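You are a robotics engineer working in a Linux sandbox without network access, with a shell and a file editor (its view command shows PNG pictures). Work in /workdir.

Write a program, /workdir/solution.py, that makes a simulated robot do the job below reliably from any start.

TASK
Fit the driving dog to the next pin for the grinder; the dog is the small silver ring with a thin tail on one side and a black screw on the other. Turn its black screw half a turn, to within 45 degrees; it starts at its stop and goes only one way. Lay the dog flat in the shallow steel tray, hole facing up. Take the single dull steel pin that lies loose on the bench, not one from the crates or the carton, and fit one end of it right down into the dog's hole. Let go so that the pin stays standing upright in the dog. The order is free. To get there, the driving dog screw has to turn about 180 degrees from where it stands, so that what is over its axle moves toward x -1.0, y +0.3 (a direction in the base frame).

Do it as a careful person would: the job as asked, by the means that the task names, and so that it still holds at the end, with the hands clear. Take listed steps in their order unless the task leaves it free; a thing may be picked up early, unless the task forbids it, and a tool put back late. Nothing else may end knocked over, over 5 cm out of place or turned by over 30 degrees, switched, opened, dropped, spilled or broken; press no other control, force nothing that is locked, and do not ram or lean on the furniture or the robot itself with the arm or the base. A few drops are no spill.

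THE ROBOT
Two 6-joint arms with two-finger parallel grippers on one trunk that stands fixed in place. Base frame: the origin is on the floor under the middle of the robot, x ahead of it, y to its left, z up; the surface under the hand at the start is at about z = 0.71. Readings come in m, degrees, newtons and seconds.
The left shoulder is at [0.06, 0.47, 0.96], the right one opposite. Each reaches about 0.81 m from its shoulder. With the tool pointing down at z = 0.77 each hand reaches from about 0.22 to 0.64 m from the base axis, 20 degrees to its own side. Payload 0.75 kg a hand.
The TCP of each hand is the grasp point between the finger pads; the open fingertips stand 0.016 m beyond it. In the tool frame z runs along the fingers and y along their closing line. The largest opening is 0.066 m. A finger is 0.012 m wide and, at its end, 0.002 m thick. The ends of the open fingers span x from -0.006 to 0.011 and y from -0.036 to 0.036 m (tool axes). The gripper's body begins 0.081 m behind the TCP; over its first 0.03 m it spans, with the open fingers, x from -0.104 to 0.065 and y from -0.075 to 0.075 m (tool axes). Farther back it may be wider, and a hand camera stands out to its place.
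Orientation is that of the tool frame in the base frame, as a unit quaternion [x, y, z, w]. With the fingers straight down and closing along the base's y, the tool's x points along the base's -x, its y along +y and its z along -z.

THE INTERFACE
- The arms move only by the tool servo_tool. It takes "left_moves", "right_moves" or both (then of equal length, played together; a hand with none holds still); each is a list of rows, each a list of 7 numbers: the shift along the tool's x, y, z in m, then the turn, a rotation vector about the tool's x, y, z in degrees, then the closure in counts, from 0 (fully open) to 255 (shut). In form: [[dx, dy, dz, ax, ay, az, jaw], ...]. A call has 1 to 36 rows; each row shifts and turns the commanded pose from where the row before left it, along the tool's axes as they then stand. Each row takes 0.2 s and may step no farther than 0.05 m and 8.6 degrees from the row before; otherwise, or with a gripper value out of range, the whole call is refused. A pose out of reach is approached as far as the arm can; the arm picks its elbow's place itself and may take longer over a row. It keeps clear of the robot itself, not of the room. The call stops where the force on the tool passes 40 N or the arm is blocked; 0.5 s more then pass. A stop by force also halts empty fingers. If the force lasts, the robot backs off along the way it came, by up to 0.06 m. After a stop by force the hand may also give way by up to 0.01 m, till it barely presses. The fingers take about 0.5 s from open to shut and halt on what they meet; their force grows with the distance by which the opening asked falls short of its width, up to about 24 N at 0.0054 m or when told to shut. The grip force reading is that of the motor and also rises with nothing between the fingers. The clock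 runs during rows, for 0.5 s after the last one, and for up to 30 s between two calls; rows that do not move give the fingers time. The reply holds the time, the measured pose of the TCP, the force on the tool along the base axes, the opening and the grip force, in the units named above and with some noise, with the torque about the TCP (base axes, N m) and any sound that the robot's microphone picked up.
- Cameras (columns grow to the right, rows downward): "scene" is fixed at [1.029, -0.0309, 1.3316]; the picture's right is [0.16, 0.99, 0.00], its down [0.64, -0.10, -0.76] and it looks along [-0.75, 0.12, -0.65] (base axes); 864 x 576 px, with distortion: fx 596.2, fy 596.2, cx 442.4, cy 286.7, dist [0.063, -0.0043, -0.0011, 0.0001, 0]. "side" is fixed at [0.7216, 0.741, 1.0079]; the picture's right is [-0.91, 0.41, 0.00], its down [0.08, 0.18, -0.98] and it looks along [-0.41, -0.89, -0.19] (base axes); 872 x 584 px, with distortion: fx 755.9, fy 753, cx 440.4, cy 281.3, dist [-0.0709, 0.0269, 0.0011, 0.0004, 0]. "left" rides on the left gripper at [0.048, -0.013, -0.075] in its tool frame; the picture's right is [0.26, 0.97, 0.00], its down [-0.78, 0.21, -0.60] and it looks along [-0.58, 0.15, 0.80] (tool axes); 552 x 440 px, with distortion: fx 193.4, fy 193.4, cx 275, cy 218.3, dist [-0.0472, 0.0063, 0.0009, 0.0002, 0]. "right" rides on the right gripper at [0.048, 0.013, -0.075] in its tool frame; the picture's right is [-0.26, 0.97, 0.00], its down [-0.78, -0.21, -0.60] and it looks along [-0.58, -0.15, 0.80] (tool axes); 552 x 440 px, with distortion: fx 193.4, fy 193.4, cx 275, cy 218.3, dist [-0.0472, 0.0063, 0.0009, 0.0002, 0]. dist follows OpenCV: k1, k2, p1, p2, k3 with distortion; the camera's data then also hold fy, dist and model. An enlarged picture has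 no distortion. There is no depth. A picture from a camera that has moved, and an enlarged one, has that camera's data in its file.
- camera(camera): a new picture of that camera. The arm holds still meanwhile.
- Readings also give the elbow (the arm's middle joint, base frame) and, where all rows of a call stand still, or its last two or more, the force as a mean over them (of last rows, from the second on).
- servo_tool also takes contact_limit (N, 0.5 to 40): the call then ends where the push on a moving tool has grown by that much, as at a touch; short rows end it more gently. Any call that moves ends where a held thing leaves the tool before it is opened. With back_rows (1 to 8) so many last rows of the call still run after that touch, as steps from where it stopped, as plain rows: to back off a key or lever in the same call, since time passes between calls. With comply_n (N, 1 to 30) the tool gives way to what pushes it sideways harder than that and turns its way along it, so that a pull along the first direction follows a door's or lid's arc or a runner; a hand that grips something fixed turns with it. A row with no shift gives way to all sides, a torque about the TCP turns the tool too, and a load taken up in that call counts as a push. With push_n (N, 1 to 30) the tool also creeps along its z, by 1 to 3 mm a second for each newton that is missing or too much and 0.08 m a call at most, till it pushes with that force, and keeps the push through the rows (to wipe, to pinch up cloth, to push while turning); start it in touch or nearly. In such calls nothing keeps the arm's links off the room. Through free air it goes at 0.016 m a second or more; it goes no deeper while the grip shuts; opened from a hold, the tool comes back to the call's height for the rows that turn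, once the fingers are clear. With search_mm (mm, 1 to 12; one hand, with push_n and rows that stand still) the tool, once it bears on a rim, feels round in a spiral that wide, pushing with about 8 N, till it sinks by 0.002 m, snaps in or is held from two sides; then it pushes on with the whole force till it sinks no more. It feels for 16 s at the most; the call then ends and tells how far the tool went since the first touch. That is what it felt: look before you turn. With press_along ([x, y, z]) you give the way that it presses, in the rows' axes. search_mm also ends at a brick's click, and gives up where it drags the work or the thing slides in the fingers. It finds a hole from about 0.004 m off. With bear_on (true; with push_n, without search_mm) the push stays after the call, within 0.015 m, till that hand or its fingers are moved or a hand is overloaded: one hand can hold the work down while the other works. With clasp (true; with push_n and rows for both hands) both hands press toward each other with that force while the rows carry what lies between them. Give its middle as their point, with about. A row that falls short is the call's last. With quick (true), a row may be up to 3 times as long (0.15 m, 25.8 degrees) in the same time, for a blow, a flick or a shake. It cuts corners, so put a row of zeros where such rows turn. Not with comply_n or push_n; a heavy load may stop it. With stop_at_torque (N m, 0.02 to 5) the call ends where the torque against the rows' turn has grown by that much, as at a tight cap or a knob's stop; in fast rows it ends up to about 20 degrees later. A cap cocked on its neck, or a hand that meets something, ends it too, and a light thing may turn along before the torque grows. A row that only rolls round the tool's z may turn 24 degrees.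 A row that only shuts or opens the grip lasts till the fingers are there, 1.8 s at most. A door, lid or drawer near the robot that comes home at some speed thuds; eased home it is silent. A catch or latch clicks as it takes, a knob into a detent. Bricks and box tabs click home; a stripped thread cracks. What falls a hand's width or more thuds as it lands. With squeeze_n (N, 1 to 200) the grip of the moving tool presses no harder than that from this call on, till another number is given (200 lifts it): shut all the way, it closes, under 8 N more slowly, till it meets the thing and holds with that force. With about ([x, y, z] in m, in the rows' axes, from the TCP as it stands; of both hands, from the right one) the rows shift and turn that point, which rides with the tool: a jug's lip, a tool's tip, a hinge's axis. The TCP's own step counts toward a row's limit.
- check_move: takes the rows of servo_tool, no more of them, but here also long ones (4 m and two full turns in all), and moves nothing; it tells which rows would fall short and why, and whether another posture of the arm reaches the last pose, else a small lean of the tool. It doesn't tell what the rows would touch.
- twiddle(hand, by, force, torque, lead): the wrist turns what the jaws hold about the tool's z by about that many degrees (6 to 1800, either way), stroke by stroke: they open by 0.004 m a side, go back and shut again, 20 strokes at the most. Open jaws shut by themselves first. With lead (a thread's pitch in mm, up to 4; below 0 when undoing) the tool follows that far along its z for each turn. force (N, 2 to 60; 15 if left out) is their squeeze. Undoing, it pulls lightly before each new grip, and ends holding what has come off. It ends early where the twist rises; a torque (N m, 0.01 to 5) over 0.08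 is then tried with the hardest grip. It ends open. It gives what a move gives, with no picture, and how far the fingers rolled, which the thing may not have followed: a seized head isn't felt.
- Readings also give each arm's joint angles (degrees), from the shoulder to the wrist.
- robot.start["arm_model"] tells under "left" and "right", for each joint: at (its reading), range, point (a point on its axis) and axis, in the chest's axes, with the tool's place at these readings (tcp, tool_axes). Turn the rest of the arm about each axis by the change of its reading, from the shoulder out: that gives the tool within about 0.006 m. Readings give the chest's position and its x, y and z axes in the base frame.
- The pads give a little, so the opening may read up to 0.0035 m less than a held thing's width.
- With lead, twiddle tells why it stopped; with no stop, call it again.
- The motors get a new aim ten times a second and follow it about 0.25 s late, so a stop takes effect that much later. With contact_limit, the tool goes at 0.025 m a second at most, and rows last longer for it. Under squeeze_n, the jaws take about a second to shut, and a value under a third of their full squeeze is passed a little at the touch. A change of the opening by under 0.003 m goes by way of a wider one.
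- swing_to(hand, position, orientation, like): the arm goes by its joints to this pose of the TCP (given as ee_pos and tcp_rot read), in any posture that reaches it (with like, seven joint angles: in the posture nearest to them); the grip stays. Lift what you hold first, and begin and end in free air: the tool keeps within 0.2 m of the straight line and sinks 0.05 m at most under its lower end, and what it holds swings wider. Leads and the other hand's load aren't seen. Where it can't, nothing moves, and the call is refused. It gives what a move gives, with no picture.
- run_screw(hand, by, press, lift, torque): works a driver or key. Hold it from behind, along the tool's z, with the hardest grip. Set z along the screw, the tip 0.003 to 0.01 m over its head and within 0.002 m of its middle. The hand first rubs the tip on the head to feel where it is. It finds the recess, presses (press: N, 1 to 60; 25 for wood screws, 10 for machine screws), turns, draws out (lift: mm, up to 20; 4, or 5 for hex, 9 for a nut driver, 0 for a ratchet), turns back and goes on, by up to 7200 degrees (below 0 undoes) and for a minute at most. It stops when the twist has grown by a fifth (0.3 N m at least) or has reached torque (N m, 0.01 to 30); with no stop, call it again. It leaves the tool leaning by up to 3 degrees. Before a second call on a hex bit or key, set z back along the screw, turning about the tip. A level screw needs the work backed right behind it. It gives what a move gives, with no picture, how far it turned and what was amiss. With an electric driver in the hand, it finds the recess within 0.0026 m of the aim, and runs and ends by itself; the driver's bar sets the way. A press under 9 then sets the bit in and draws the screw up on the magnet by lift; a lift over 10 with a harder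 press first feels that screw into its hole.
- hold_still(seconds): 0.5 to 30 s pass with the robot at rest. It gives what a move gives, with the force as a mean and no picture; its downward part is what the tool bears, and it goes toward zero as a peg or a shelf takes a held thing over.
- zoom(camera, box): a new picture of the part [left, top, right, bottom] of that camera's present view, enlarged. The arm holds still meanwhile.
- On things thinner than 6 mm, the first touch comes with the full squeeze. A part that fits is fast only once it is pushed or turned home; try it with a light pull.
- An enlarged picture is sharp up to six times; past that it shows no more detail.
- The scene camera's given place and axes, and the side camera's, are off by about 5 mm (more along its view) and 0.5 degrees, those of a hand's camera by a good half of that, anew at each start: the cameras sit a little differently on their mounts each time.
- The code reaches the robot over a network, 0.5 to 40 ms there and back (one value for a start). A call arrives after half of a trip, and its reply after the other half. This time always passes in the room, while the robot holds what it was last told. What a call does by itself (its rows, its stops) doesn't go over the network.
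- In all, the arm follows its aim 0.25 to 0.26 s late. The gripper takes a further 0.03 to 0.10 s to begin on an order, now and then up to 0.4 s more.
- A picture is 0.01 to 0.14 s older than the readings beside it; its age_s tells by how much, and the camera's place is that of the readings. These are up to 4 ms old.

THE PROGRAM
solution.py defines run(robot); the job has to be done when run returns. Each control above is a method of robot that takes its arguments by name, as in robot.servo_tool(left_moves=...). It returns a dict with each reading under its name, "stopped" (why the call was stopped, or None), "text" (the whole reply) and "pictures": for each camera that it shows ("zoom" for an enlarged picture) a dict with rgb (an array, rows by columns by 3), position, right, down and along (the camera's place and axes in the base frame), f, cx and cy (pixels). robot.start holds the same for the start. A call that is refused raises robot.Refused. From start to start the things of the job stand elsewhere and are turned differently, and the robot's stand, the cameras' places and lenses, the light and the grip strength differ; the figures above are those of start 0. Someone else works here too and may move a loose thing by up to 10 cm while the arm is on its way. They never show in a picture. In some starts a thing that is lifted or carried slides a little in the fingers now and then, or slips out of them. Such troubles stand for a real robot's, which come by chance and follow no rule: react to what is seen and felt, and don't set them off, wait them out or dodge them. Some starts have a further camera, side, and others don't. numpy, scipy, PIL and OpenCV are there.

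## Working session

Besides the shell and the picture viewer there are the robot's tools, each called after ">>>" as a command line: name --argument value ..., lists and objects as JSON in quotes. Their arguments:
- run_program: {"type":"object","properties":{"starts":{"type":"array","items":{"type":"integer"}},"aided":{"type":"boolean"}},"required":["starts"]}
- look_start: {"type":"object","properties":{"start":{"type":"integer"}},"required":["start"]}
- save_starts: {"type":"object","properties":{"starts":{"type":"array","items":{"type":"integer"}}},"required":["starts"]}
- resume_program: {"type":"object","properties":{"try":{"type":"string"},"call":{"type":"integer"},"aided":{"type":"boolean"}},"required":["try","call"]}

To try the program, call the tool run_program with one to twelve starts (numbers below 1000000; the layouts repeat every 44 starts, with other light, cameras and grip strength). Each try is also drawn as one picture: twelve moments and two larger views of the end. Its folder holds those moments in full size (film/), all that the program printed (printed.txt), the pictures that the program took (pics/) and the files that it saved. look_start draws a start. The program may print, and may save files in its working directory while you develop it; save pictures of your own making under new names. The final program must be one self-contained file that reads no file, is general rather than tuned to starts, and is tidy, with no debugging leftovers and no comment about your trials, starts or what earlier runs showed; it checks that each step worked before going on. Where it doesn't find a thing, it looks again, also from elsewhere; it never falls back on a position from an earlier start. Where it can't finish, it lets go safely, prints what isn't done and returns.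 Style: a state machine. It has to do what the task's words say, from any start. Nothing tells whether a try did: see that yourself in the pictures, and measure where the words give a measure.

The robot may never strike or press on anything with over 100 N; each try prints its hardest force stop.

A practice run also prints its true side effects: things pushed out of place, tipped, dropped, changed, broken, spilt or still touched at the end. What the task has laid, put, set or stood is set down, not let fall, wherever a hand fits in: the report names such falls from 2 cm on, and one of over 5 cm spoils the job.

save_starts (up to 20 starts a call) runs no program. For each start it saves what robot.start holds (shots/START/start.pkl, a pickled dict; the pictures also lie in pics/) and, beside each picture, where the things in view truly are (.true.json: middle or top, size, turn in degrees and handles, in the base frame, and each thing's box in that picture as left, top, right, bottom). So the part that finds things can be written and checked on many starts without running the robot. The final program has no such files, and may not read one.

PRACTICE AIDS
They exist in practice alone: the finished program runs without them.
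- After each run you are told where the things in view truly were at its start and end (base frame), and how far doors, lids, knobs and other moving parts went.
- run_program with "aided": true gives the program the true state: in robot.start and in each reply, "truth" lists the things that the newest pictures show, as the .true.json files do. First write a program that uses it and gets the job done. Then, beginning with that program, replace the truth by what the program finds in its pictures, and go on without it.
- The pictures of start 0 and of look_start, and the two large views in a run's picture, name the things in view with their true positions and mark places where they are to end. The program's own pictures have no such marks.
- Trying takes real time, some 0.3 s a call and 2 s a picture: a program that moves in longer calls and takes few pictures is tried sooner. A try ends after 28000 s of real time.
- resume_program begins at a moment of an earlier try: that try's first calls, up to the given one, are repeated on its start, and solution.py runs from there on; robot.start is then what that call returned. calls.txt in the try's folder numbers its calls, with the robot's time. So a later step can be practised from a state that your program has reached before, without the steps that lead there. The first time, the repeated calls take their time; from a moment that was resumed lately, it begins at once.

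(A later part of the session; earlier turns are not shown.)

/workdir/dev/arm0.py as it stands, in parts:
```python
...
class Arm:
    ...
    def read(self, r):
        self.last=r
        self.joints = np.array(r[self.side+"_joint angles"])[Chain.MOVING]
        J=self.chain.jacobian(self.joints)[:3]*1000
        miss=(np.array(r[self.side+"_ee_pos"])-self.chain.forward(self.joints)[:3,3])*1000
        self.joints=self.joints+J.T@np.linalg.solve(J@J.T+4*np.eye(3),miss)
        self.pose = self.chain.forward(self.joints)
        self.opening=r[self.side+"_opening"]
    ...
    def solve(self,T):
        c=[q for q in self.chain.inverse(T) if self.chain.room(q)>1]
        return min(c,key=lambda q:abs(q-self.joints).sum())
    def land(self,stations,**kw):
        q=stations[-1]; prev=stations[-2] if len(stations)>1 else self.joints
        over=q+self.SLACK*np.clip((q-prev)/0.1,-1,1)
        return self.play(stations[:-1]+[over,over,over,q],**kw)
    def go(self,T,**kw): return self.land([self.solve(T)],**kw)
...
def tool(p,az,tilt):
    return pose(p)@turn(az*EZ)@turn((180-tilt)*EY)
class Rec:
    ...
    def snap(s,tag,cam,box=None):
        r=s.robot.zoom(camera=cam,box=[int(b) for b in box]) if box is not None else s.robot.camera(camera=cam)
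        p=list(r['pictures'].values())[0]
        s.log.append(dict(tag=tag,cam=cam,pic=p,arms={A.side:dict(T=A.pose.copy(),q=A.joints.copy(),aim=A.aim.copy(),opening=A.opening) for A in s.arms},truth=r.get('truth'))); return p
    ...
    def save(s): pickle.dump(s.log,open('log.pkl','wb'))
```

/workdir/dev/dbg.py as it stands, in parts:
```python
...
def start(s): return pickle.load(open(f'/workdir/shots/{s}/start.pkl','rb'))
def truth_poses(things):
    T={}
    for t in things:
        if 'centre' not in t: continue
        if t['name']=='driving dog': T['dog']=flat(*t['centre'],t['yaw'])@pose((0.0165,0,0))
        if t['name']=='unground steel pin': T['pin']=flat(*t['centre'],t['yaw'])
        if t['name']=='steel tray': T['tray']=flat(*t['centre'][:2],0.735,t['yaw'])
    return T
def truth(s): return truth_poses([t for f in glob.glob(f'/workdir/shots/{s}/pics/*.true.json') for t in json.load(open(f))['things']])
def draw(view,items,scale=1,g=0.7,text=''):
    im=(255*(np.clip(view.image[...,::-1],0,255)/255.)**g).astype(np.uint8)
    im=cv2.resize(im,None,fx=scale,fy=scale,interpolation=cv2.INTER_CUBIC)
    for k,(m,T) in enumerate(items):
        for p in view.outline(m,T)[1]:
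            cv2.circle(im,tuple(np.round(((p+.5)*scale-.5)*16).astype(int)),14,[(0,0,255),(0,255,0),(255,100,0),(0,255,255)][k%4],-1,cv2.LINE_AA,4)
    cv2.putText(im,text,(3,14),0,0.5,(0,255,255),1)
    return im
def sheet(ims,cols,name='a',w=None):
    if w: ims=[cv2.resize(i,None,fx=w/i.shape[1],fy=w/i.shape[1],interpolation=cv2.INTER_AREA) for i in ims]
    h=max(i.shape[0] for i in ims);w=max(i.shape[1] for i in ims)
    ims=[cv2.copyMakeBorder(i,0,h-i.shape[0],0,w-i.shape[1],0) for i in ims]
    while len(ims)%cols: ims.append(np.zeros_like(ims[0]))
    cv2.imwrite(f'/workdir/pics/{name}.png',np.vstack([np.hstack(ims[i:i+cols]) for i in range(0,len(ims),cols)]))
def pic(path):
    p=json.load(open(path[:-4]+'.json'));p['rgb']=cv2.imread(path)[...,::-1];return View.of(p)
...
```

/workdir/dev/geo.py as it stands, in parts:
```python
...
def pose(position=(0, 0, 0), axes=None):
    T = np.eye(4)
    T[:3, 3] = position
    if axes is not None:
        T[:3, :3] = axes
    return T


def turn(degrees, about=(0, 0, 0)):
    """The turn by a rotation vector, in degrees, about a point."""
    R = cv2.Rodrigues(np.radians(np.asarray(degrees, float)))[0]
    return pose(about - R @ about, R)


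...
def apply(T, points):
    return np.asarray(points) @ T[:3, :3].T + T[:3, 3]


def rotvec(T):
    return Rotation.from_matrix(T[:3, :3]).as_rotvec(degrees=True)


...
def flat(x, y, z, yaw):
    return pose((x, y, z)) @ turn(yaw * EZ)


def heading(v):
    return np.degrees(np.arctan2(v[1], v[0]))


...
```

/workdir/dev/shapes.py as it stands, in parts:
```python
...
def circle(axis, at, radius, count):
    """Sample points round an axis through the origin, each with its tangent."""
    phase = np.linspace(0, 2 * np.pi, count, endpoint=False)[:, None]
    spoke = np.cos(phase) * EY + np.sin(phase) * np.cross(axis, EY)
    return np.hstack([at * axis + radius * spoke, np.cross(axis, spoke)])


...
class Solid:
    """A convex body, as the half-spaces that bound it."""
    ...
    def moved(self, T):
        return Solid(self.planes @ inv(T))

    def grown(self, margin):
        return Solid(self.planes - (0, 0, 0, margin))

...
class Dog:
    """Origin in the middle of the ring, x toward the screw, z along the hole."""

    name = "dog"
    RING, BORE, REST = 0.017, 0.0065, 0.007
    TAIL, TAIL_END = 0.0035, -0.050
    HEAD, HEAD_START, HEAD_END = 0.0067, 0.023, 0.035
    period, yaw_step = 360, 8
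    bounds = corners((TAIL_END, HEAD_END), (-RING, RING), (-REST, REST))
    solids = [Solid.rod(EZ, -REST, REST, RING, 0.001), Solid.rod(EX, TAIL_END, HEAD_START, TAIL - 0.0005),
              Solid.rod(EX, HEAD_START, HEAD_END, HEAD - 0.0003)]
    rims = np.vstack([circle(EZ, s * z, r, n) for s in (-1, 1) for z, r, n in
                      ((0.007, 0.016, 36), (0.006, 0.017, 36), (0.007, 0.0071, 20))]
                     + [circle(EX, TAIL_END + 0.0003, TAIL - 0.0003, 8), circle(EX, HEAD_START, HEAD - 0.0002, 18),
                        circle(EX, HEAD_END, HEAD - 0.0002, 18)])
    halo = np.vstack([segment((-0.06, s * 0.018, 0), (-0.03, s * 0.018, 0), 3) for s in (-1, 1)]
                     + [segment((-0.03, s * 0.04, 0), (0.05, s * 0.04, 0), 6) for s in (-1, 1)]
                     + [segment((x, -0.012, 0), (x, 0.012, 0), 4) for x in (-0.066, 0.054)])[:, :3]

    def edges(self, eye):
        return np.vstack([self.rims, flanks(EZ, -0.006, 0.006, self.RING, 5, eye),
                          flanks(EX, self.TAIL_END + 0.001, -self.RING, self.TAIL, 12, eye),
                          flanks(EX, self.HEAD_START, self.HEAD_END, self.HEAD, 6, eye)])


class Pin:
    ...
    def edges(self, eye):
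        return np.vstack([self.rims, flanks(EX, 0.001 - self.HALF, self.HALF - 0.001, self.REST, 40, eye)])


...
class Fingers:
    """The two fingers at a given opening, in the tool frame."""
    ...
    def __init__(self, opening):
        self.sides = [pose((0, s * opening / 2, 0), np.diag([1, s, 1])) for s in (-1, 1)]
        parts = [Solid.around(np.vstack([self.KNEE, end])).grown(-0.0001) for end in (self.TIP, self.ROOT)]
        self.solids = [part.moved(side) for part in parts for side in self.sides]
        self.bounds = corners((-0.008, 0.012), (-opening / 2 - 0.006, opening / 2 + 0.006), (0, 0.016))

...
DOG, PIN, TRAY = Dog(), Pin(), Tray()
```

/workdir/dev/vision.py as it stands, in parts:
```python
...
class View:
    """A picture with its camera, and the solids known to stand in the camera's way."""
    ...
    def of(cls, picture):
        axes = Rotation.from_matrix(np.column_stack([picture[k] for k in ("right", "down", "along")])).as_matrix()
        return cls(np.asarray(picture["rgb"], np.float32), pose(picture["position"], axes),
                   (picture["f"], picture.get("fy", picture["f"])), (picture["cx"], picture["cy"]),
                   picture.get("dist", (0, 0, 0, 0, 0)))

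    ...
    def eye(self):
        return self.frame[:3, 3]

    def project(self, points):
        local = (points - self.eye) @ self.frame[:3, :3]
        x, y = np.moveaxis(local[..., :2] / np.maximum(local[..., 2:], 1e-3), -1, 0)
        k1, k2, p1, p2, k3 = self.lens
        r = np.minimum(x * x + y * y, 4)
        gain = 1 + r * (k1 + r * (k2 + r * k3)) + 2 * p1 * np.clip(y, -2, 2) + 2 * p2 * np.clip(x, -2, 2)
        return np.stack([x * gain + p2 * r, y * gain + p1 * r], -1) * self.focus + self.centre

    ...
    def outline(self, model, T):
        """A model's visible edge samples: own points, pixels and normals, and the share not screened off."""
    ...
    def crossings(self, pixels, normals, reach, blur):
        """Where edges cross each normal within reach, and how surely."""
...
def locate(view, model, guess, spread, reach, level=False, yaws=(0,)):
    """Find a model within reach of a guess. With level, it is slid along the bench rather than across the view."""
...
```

View /workdir/pics/a.png

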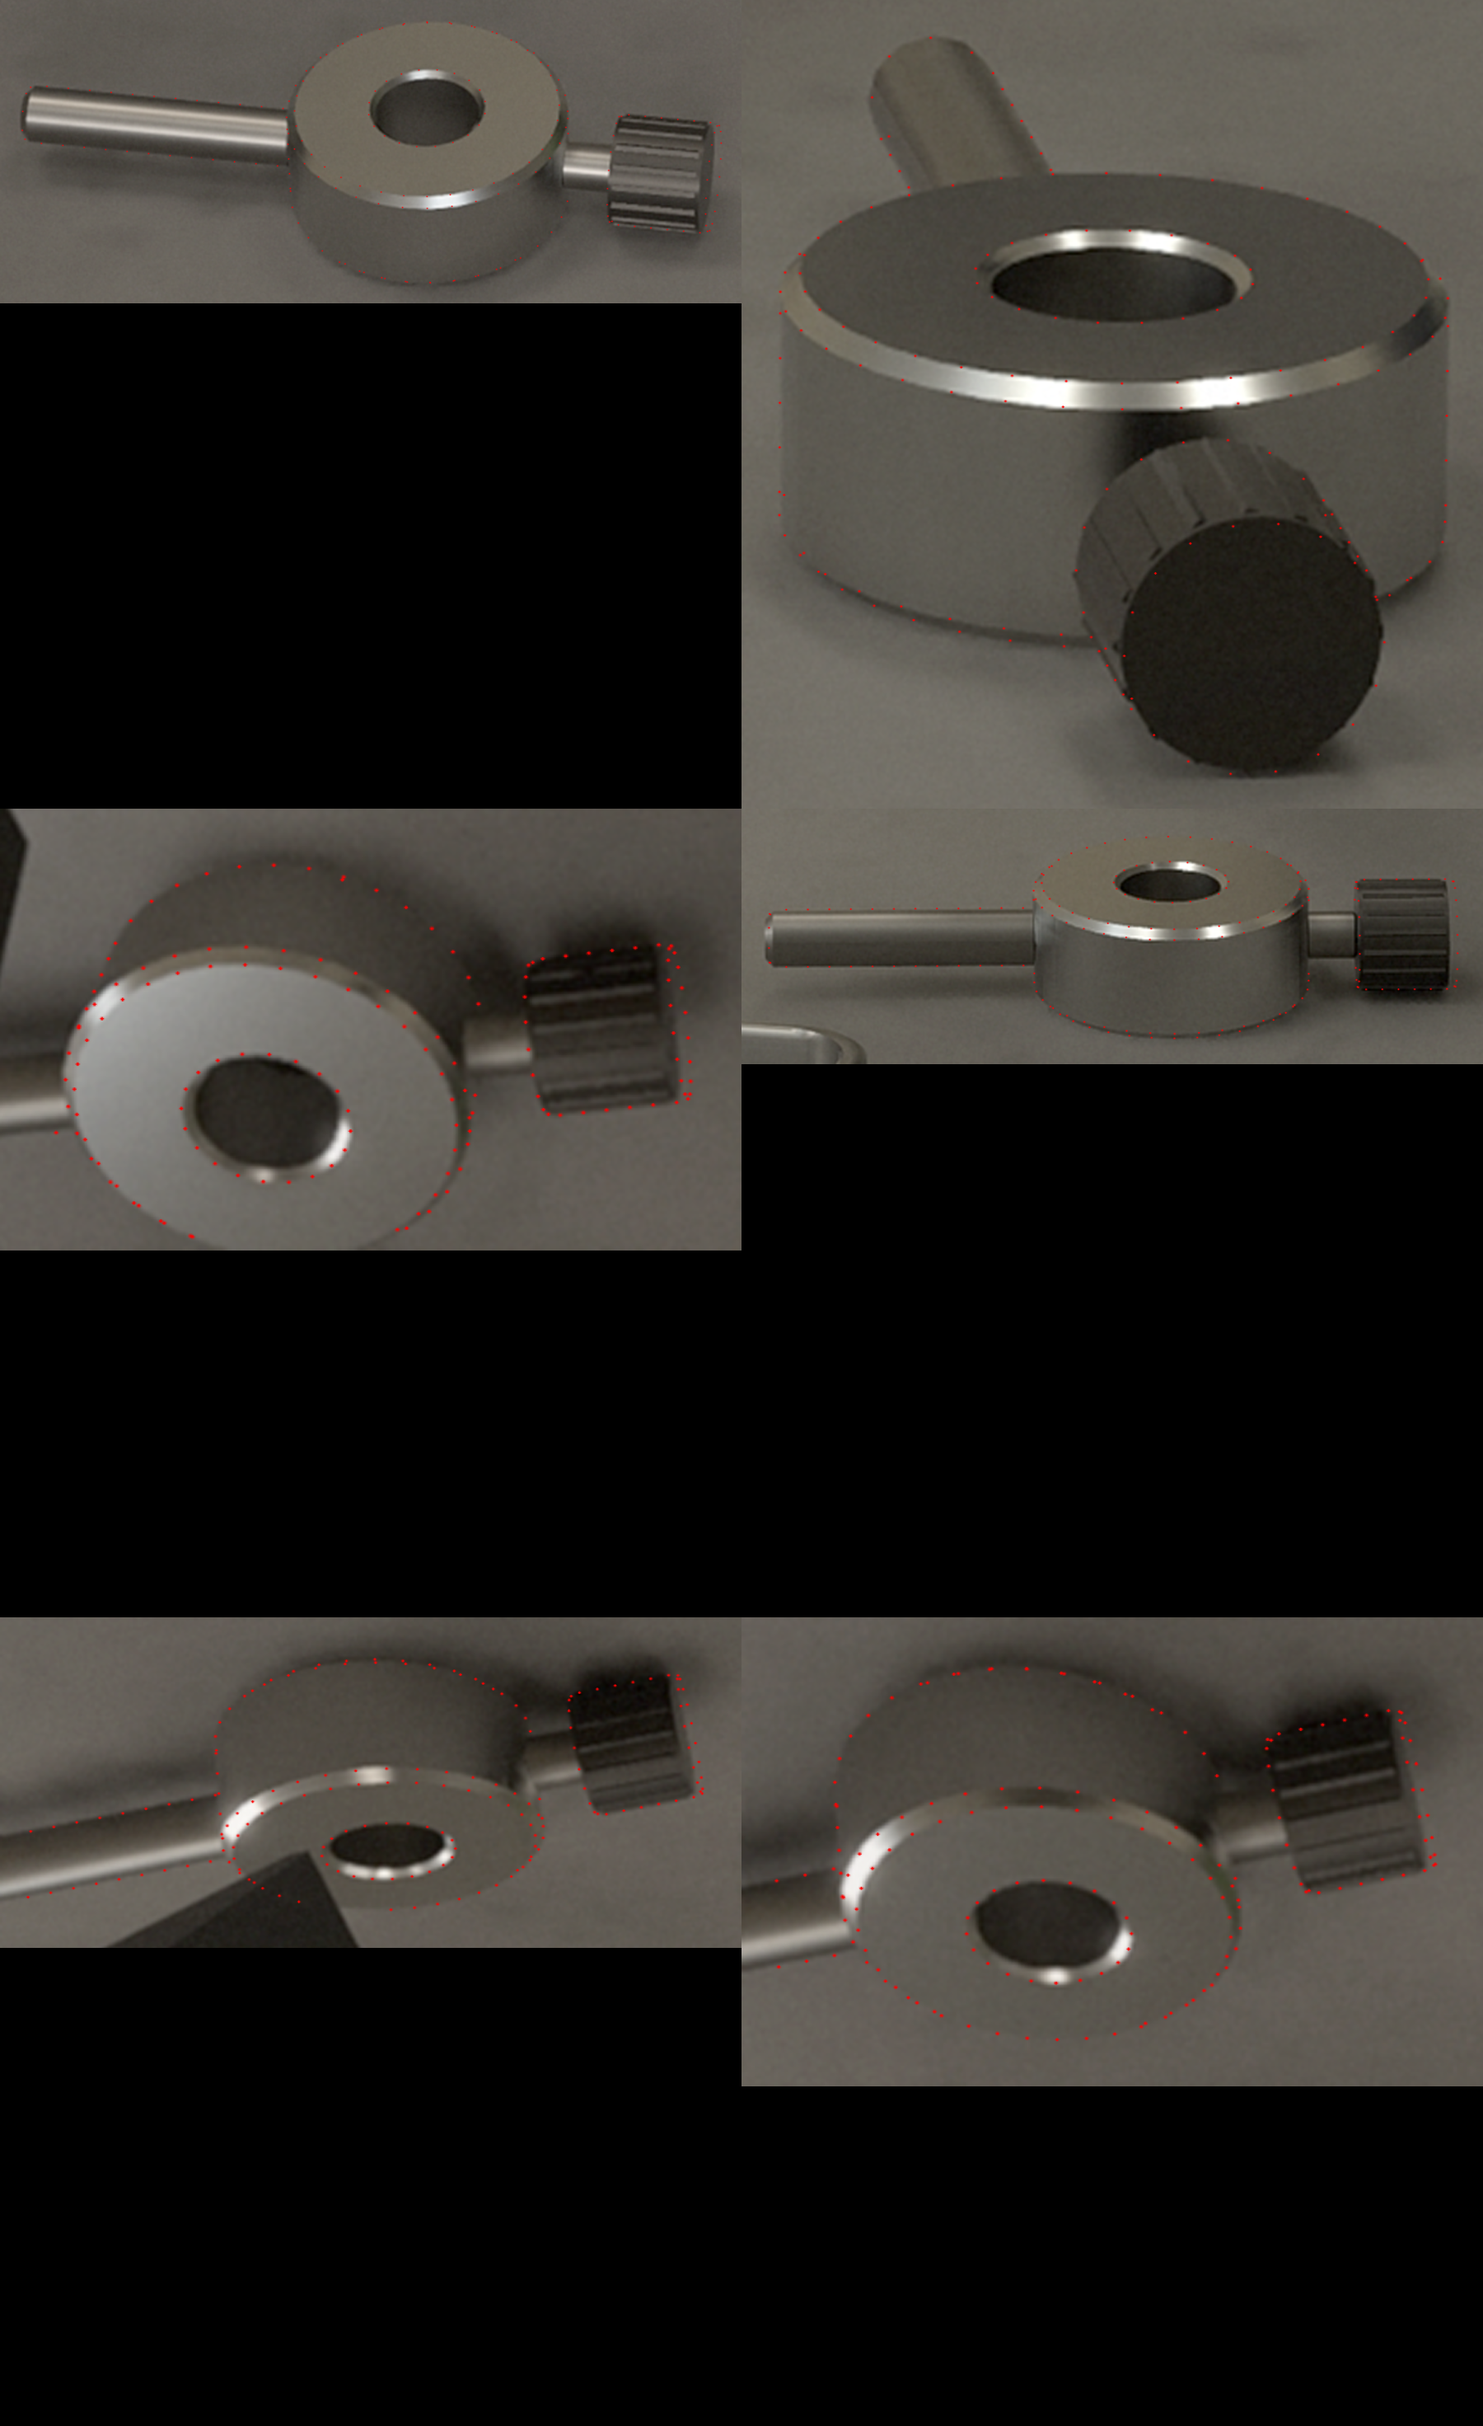

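```bash
cd /workdir/dev; cat >> dbg.py <<'E'
def shape_fit(make,p0,sig,items,spread,widths=(5,4,3,2,1.5,1,1,1)):
    """items: (view, pose, group, arg); one 6-dof correction a group"""
    p=np.array(p0,float);G=sorted({i[2] for i in items});D={g:np.zeros(6) for g in G};n=len(p)
    mk=lambda d: pose(d[:3]/1000)@turn(d[3:])
    for w in widths:
        N=n+6*len(G);H=np.diag(np.r_[1/np.array(sig,float)**2,np.tile(1/np.array(spread,float)**2,len(G))]);b=-H@np.r_[p-p0,np.concatenate([D[g] for g in G])];Q=[]
        for v,T0,g,arg in items:
            T=T0@mk(D[g]);m=make(p,arg);eye=apply(inv(T),v.eye);E=m.edges(eye)[:,:3]
            pts,px,nr,_=v.outline(m,T);idx=[np.argmin(((E-x)**2).sum(1)) for x in pts]
            where,sure=v.crossings(px,nr,int(2.5*w+1),1.8 if w>2 else 1.0)
            pull=sure*np.exp(-.5*(where/w)**2);Q.append(pull.max(1).mean());pull=pull**2/((pull**2).sum(1,keepdims=True)+.08)
            J=np.zeros((len(pts),N))
            for k in range(n):
                q=p.copy();q[k]+=.02;J[:,k]=((v.project(apply(T,make(q,arg).edges(eye)[idx,:3]))-px)*nr).sum(1)/.02
            for k in range(6):
                J[:,n+6*G.index(g)+k]=((v.project(apply(T0@mk(D[g]+.05*np.eye(6)[k]),pts))-px)*nr).sum(1)/.05
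            H+=(J.T*pull.sum(1))@J;b+=J.T@(pull*where).sum(1)
        s=np.linalg.solve(H,b);p+=s[:n]
        for i,g in enumerate(G): D[g]+=s[n+6*i:n+6*i+6]
    print('p',p,'\nsd',np.sqrt(np.diag(np.linalg.inv(H)))[:n]*.4,'Q',np.mean(Q))
    return p,D
E
cat > t5.py <<'E'
from dbg import *
L=pickle.load(open('../runs/007_start0/log.pkl','rb'))[:6]
def make(p,op):
    p=np.array(p)/1000
    Fingers.TIP=np.array([(-0.002,p[1],.016),(p[0],p[1],.016+p[8]),(p[0],p[2],.016+p[8]),(-0.002,p[2],.016)])
    Fingers.KNEE=np.array([(p[3],p[5],-.028),(p[4],p[5],-.028),(p[4],p[6],-.028),(p[3],p[6],-.028)])
    return Fingers(op)
p0=[8.5,0,1.5,-21,17.5,5,22,0,0]
items=[]
for e in L:
    a=e['arms'][e['cam']];v=View.of(e['pic']);op={.066:.066,.04:.066*155/255,.014:.066*55/255}[a['opening']]
    if op==.066:
        f=locate(v,make(p0,op),a['T'],(3,3,3,.4,.4,.4),0.008);print(f.quality,(inv(a['T'])@f.pose)[:3,3]*1000)
        globals()[e['cam']]=inv(v.frame)@f.pose
    items.append((v,v.frame@globals()[e['cam']],e['cam'],op))
p,D=shape_fit(make,p0,[2,2,2,2,2,2,2,1,.3],items,(3,3,3,.4,.4,.4),(8,6,5,4,3,2,1.5,1,1,1));print(D)
sheet([draw(v,[(make(p,op),T@pose(D[g][:3]/1000)@turn(D[g][3:]))]) for v,T,g,op in items[:4:3]],2)
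for h in ('left','right'):
    R=[]
    for s in range(48):
        d=start(s);v=View.of(d['pictures'][h]);T=pose(d[h+'_ee_pos'],np.array(d['arm_model'][h]['tool_axes']).T)
        f=locate(v,make(p,.066),T,(3,3,3,.4,.4,.4),0.01);X=inv(T)@f.pose;C=inv(f.pose)@v.frame
        R.append(np.r_[f.quality,X[:3,3]*1000,rotvec(X),C[:3,3]*1000,(inv(T)@v.frame)[:3,3]*1000])
    R=np.array(R);print(h,np.median(R,0),'\n',R.std(0),'\n',R.min(0),'\n',R.max(0))
E
python3 t5.py
```

```text
0.6229645250315909 [ 3.05  0.17 -2.2 ]
0.5896912640730507 [ 0.52 -0.31 -2.69]
p [  7.65  -0.22   1.25 -17.88  17.09   3.07  20.25   0.     0.04] 
sd [0.05 0.01 0.07 0.3  0.12 0.06 0.2  0.4  0.08] Q 0.6729575996154852
{'left': array([ 1.1 ,  0.18, -0.48,  0.4 ,  0.08,  0.25]), 'right': array([ 1.14,  0.04, -0.55, -0.03, -0.07, -0.08])}
left [  0.7    1.26  -0.53  -0.59  -0.04   0.08  -0.02  47.47 -12.11 -74.74  48.2  -12.59 -75.37] 
 [0.05 2.11 1.91 3.13 0.09 0.04 0.13 2.08 1.82 3.1  0.43 0.29 0.31] 
 [  0.45  -3.23  -4.32  -7.87  -0.33  -0.01  -0.27  40.06 -15.75 -80.83  47.75 -13.33 -75.87] 
 [  0.77   7.84   3.52   5.53   0.13   0.15   0.35  51.63  -8.49 -67.91  50.31 -12.21 -73.88]
right [  0.7    0.65   0.07   0.29   0.04   0.07   0.01  47.54  12.66 -73.79  47.89  12.72 -73.74] 
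 [0.04 2.05 1.77 2.28 0.08 0.04 0.15 2.05 1.6  2.24 0.61 0.55 0.2 ] 
 [  0.56  -3.8   -3.27  -3.59  -0.12   0.02  -0.47  42.52   8.64 -79.42  47.2   11.84 -74.18] 
 [  0.77   6.57   4.4    6.     0.24   0.18   0.24  52.46  15.75 -70.03  49.18  13.85 -73.34]
```

View /workdir/pics/a.png

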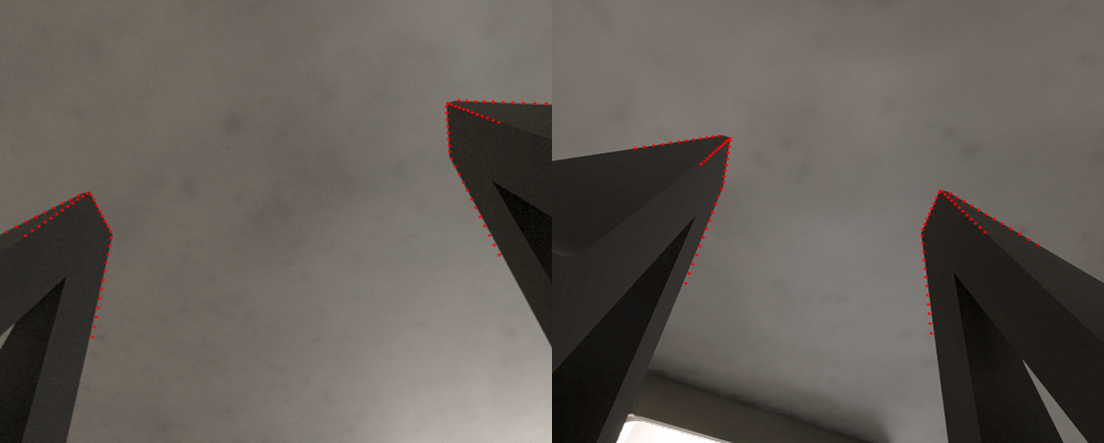

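```bash
cd /workdir/dev; python3 - <<'E'
s=open('t5.py').read()
s=s.replace("[(p[3],p[5],-.028),(p[4],p[5],-.028)","[(p[3],p[7],-.028),(p[4],p[5],-.028)").replace("p0=[8.5,0,1.5,-21,17.5,5,22,0,0]","p0=[7.8,-0.2,1.3,-20,17,3,20.3,6,0,0]").replace("[2,2,2,2,2,2,2,1,.3]","[2,2,2,2,2,2,2,2,.3,1]").replace("[(-0.002,p[1],.016)","[(-0.002,p[9],.016)")
open('t5.py','w').write(s)
E
python3 t5.py
cat > t6.py <<'E'
from dbg import *
T=truth(0)['dog']
items=[(pic(f'../runs/004_start0/pics/00{k}_zoom.png'),T,True) for k in (1,2)]
L=pickle.load(open('../runs/006_start0/log.pkl','rb'))
for k in (3,4,5,7,8,9,10):
    e=L[k];v=View.of(e['pic'])
    items.append((v,truth_poses(e['truth'])['dog'],e['cam']!='right'))
class D2(Dog):
    def __init__(s,p,a):
        p=np.array(p)/1000
        s.TAIL,s.TAIL_END,s.HEAD,s.HEAD_START,s.HEAD_END=p[:5]
        s.solids=[Dog.solids[0].grown(-.0001),Solid.rod(EX,-.049,.023,.003),Solid.rod(EX,.0233,.0337,.0062)]
        s.rims = np.vstack([circle(EZ, k * z, r, n) for k in (-1, 1) for z, r, n in ((0.007, p[5], 72), (p[6], 0.017, 72), (0.007, p[7], 40))]
                     + [circle(EX, s.TAIL_END, s.TAIL - 0.0005, 16), circle(EX, s.HEAD_START, p[8], 36),circle(EX, s.HEAD_END, p[9], 36)])
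p0=[3.5,-50,6.7,23,34,16,6,7.1,6.5,6.4]
I=[(v,locate(v,D2(p0,0),T,(10,10,10,4,4,4),.025).pose,k,0) for k,(v,T,f) in enumerate(items)]
shape_fit(D2,p0,[.5]*10,I,(10,10,10,4,4,4),(1.5,1,1,1,.8))
T=truth(0)['pin']
V=[pic(f'../runs/004_start0/pics/00{k}_zoom.png') for k in (3,4)]+[View.of(L[12]['pic'])]
F=[locate(v,PIN,T,(10,10,10,.01,3,3),.025) for v in V]
for f in F: print(f.quality,(inv(T)@f.pose)[:3,3]*1000,rotvec(inv(T)@f.pose))
T=truth(0)['tray'];V=[View.of(L[k]['pic']) for k in (0,1)]
F=[locate(v,TRAY,T,(10,10,10,1,1,2),.025) for v in V]
for f in F: print(f.quality,(inv(T)@f.pose)[:3,3]*1000,rotvec(inv(T)@f.pose))
sheet([draw(v,[(TRAY,f.pose)]) for v,f in zip(V,F)],2,w=750)
E
python3 t6.py
```

```text
0.6734847294255043 [ 3.95  0.38 -2.32]
0.6252263262781013 [ 1.14  0.24 -2.08]
p [  7.79  -0.15   1.36 -17.64  17.14   2.74  19.88   4.1    0.24  -0.27] 
sd [0.05 0.02 0.07 0.22 0.12 0.06 0.19 0.06 0.08 0.02] Q 0.8412768243812317
{'left': array([ 0.36, -0.33, -1.2 ,  0.02, -0.18, -0.08]), 'right': array([ 0.11, -0.19, -0.51, -0.35,  0.03, -0.17])}
left [  0.73   1.    -0.48  -0.38  -0.02   0.06   0.    47.67 -12.19 -74.96  48.2  -12.59 -75.37] 
 [0.05 2.21 1.94 3.48 0.1  0.05 0.14 2.18 1.86 3.46 0.43 0.29 0.31] 
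 [  0.47  -4.61  -4.28  -7.28  -0.26  -0.06  -0.36  40.31 -15.9  -87.27  47.75 -13.33 -75.87] 
 [  0.8    7.59   3.6   11.6    0.3    0.14   0.37  52.62  -8.56 -68.3   50.31 -12.21 -73.88]
right [  0.73   0.39   0.01   0.49   0.02   0.06  -0.    47.77  12.75 -74.01  47.89  12.72 -73.74] 
 [0.03 2.06 1.77 2.3  0.08 0.04 0.13 2.06 1.62 2.26 0.61 0.55 0.2 ] 
 [  0.65  -4.07  -3.26  -3.38  -0.15  -0.01  -0.33  42.74   8.77 -79.68  47.2   11.84 -74.18] 
 [  0.8    6.32   4.33   6.23   0.21   0.17   0.21  52.72  15.7  -70.26  49.18  13.85 -73.34]
p [  3.45 -50.11   6.73  22.96  34.04  15.94   5.96   6.96   6.5    6.48] 
sd [0.01 0.03 0.01 0.01 0.01 0.01 0.01 0.01 0.01 0.01] Q 0.6672396618005213
0.7017665647118388 [ 18.32  -4.75 -18.85] [-0.    5.21 -1.72]
0.6569250241703616 [12.74  3.44 -2.83] [-0.    1.31  3.18]
0.9273603381587479 [-2.    5.04  2.01] [0.   0.36 0.38]
0.8150142895688823 [ 3.97 -3.66  2.9 ] [-0.13 -0.18 -0.21]
0.6056619861204543 [-5.32 -4.26 -0.04] [-0.17  0.43 -0.38]
```

View /workdir/pics/a.png

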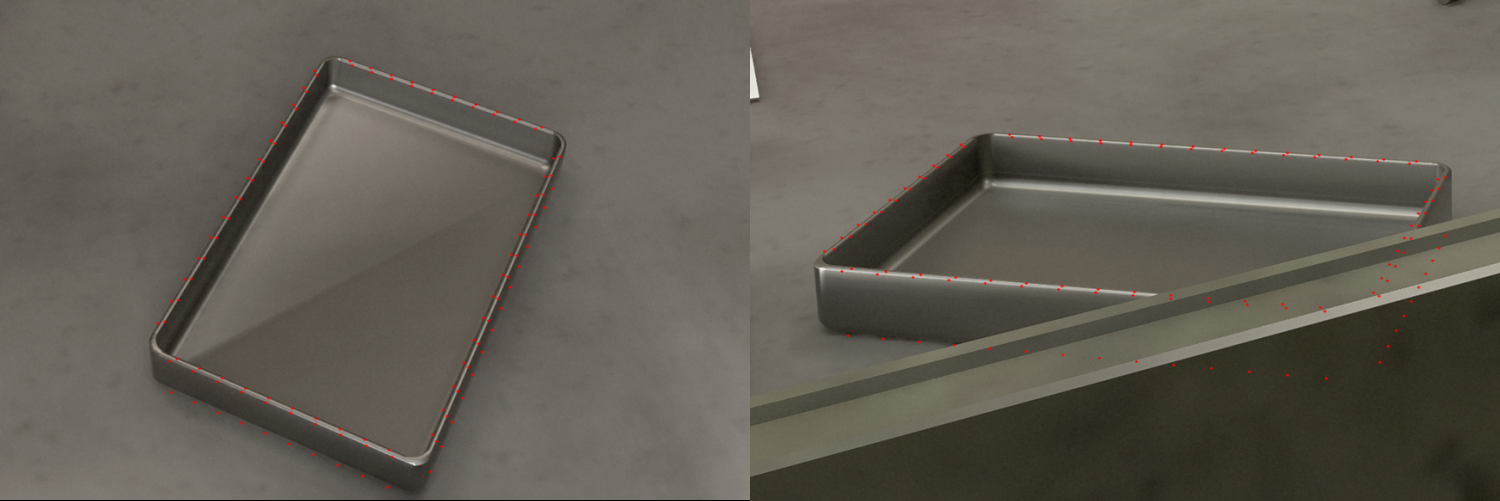

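```bash
cd /workdir/dev; python3 - <<'E'
s=open('shapes.py').read()
s=s.replace("0.0067, 0.023, 0.035","0.0067, 0.023, 0.034").replace("(0.007, 0.0071, 20)","(0.007, 0.007, 20)")
s=s.replace("circle(EX, TAIL_END + 0.0003, TAIL - 0.0003, 8)","circle(EX, TAIL_END, TAIL - 0.0005, 8)")
a=s.index("    TIP = ");b=s.index("    ROOT = ")
s=s[:a]+'''    TIP = np.array([(-1.3, -0.25, 16), (8.5, -0.15, 16.2), (8.5, 1.35, 16.2), (-1.3, 1.35, 16)]) / 1000
    KNEE = np.array([(-17, 4.1, -28), (17.8, 2.75, -28), (17.8, 19.9, -28), (-17, 19.9, -28)]) / 1000
'''+s[b:]
s=s.replace("end])).grown(-0.0001) for end","end])).grown(-0.0003) for end")
open('shapes.py','w').write(s)
E
cat >> arm0.py <<'E'
from vision import *
def box_around(view,points,margin,least):
    P=view.project(points);d=np.linalg.norm(points.mean(0)-view.eye)
    lo=np.maximum(P.min(0)-margin*view.focus/d,0);hi=np.minimum(P.max(0)+margin*view.focus/d,view.size)
    size=view.size*min(1,max(((hi-lo)/view.size).max(),least))
    lo=np.clip((lo+hi-size)/2,0,view.size-size)
    return [*lo,*(lo+size)]
class Eyes(Rec):
    def calib(s,A):
        p=s.snap('fingers',A.side,[175,120,375,280]);v=View.of(p)
        f=locate(v,Fingers(A.opening),A.pose,(3,3,3,.3,.3,.3),0.01)
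        A.mount=inv(f.pose)@v.frame;print('calib',A.side,round(f.quality,2),A.mount[:3,3]*1000)
    def look(s,A,points,margin=0.012,tag='look'):
        cam=A if isinstance(A,str) else A.side
        w=View.of(s.robot.start['pictures'][cam])
        if cam!=A: w.frame=A.pose@A.mount
        v=View.of(s.snap(tag,cam,box_around(w,points,margin,1/7)));v.frame=w.frame
        s.log[-1]['frame']=v.frame
        if cam!=A: v.screens=[x.moved(A.pose) for x in Fingers(A.opening).solids]
        return v
def truth_poses(things):
    T={}
    for t in things:
        if 'centre' not in t: continue
        if t['name']=='driving dog': T['dog']=flat(*t['centre'],t['yaw'])@pose((0.0165,0,0))
        if t['name']=='unground steel pin': T['pin']=flat(*t['centre'],t['yaw'])
        if t['name']=='steel tray': T['tray']=flat(*t['centre'][:2],0.735,t['yaw'])
    return T
def six(D): return np.r_[D[:3,3]*1000,rotvec(D)]
np.set_printoptions(precision=2,suppress=True,linewidth=200)
E
cat > ../solution.py <<'E'
import sys; sys.path.insert(0,'/workdir/dev')
from arm0 import *
def run(robot):
    sys.stdout=open('out.txt','w',buffering=1)
    s=robot.start; A=Arm(robot,'right'); B=Arm(robot,'left'); R=Eyes(robot,[A,B])
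    R.calib(A);R.calib(B)
    def dog(): return truth_poses(robot.hold_still(seconds=.5)['truth'])['dog']
    def meas(X,tag):
        D=dog();X.read(robot.hold_still(seconds=.5));v=R.look(X,apply(D,DOG.bounds));f=locate(v,DOG,D,(10,10,10,4,4,4),.02)
        E=D@inv(f.pose)
        print(X.side,tag,round(f.quality,2),'q',X.joints.round(1),'true-read',(apply(E,X.pose[:3,3])-X.pose[:3,3])*1000,rotvec(E))
    for X in (A,B):
        home=X.joints.copy()
        for az,tilt in ((0,0),(70,0),(-70,0),(60,30),(-60,30),(0,45)):
            D=dog();h=heading(D[:3,3]-X.chain.shoulder)
            try: X.go(tool(D[:3,3],h+az,tilt)@pose((0,0,-0.08)))
            except ValueError: continue
            meas(X,(az,tilt))
            if X is A and (az,tilt) in ((0,0),(0,45)):
                q=X.joints.copy()
                for j in range(6):
                    for sg in (1,-1):
                        X.land([q+sg*2.5*np.eye(6)[j]]*3+[q]);meas(X,('j',j,sg))
        X.land([home])
    R.save()
E
```

```text
(no output)
```

>>> run_program --starts '[7,28]' --aided true

```text
start 7: the program ran to its end; ended at 212 s after 160 calls; force stops 0; side effects: none; picture: runs/008_start7/film.png
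truly, at the start (base frame, m): driving dog screw middle [0.418, 0.019, 0.717], turned to 0.0 degrees (shut 0.0, open 450.0); driving dog middle [0.386, -0.013, 0.717], turned 45.0 degrees; steel tray top [0.596, 0.0, 0.713], turned -107.0 degrees; unground steel pin middle [0.382, -0.183, 0.716], turned 44.0 degrees; driving dog bore top [0.398, -0.001, 0.71], turned 25.0 degrees; steel tray middle [0.596, 0.0, 0.722], turned -107.0 degrees; tool drawer middle [0.415, -0.1, 0.607], slid to 0.0 (shut 0.0, open 0.3)
truly, at the end (base frame, m): driving dog screw middle [0.418, 0.019, 0.717], turned to 0.0 degrees (shut 0.0, open 450.0); driving dog middle [0.386, -0.013, 0.717], turned 45.0 degrees; steel tray top [0.596, 0.0, 0.713], turned -107.0 degrees; unground steel pin middle [0.382, -0.183, 0.716], turned 44.0 degrees; driving dog bore top [0.398, -0.001, 0.71], turned 25.0 degrees; steel tray middle [0.596, 0.0, 0.722], turned -107.0 degrees; tool drawer middle [0.415, -0.1, 0.607], slid to 0.0 (shut 0.0, open 0.3)
truly, parts that move: driving dog screw turns from 0 (shut) to 450 (open) degrees: 0 at the start, 0 to 0 on the way, 0 at the end; tool drawer slides from 0 (shut) to 300 (open) mm: 0 at the start, 0 to 0 on the way, 0 at the end; supplies drawer slides from 0 (shut) to 300 (open) mm: 0 at the start, 0 to 0 on the way, 0 at the end

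start 28: the program ran to its end; ended at 210 s after 160 calls; force stops 0; side effects: none; picture: runs/008_start28/film.png
truly, at the start (base frame, m): driving dog screw middle [0.358, 0.059, 0.717], turned to 0.0 degrees (shut 0.0, open 450.0); driving dog middle [0.369, 0.015, 0.717], turned 104.0 degrees; steel tray top [0.549, -0.011, 0.713], turned -112.0 degrees; unground steel pin middle [0.328, -0.134, 0.716], turned 39.0 degrees; driving dog bore top [0.365, 0.031, 0.71], turned 84.0 degrees; steel tray middle [0.549, -0.011, 0.722], turned -112.0 degrees; red reject bin middle [0.58, -0.39, 0.772], turned -90.0 degrees; comparator plunger middle [0.811, 0.18, 0.879], slid to -0.0 (shut 0.0, open 0.005); index card middle [0.69, -0.16, 0.711], turned -90.0 degrees; rubber stamp middle [0.7, -0.02, 0.749], turned 90.0 degrees; comparator arm middle [0.87, 0.18, 0.867], turned to 100.0 degrees (shut 0.0, open 100.0)
truly, at the end (base frame, m): driving dog screw middle [0.358, 0.059, 0.717], turned to 0.0 degrees (shut 0.0, open 450.0); driving dog middle [0.369, 0.015, 0.717], turned 104.0 degrees; steel tray top [0.549, -0.011, 0.713], turned -112.0 degrees; unground steel pin middle [0.328, -0.134, 0.716], turned 39.0 degrees; driving dog bore top [0.365, 0.031, 0.71], turned 84.0 degrees; steel tray middle [0.549, -0.011, 0.722], turned -112.0 degrees; red reject bin middle [0.58, -0.39, 0.772], turned -90.0 degrees; comparator plunger middle [0.811, 0.18, 0.879], slid to -0.0 (shut 0.0, open 0.005); index card middle [0.69, -0.16, 0.711], turned -90.0 degrees; rubber stamp middle [0.7, -0.02, 0.749], turned 90.0 degrees; comparator arm middle [0.87, 0.18, 0.867], turned to 100.0 degrees (shut 0.0, open 100.0)
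truly, parts that move: driving dog screw turns from 0 (shut) to 450 (open) degrees: 0 at the start, 0 to 0 on the way, 0 at the end; comparator plunger slides from 0 (shut) to 5 (open) mm: -0 at the start, -0 to -0 on the way, -0 at the end; comparator arm turns from 0 (shut) to 100 (open) degrees: 100 at the start, 100 to 100 on the way, 100 at the end
```

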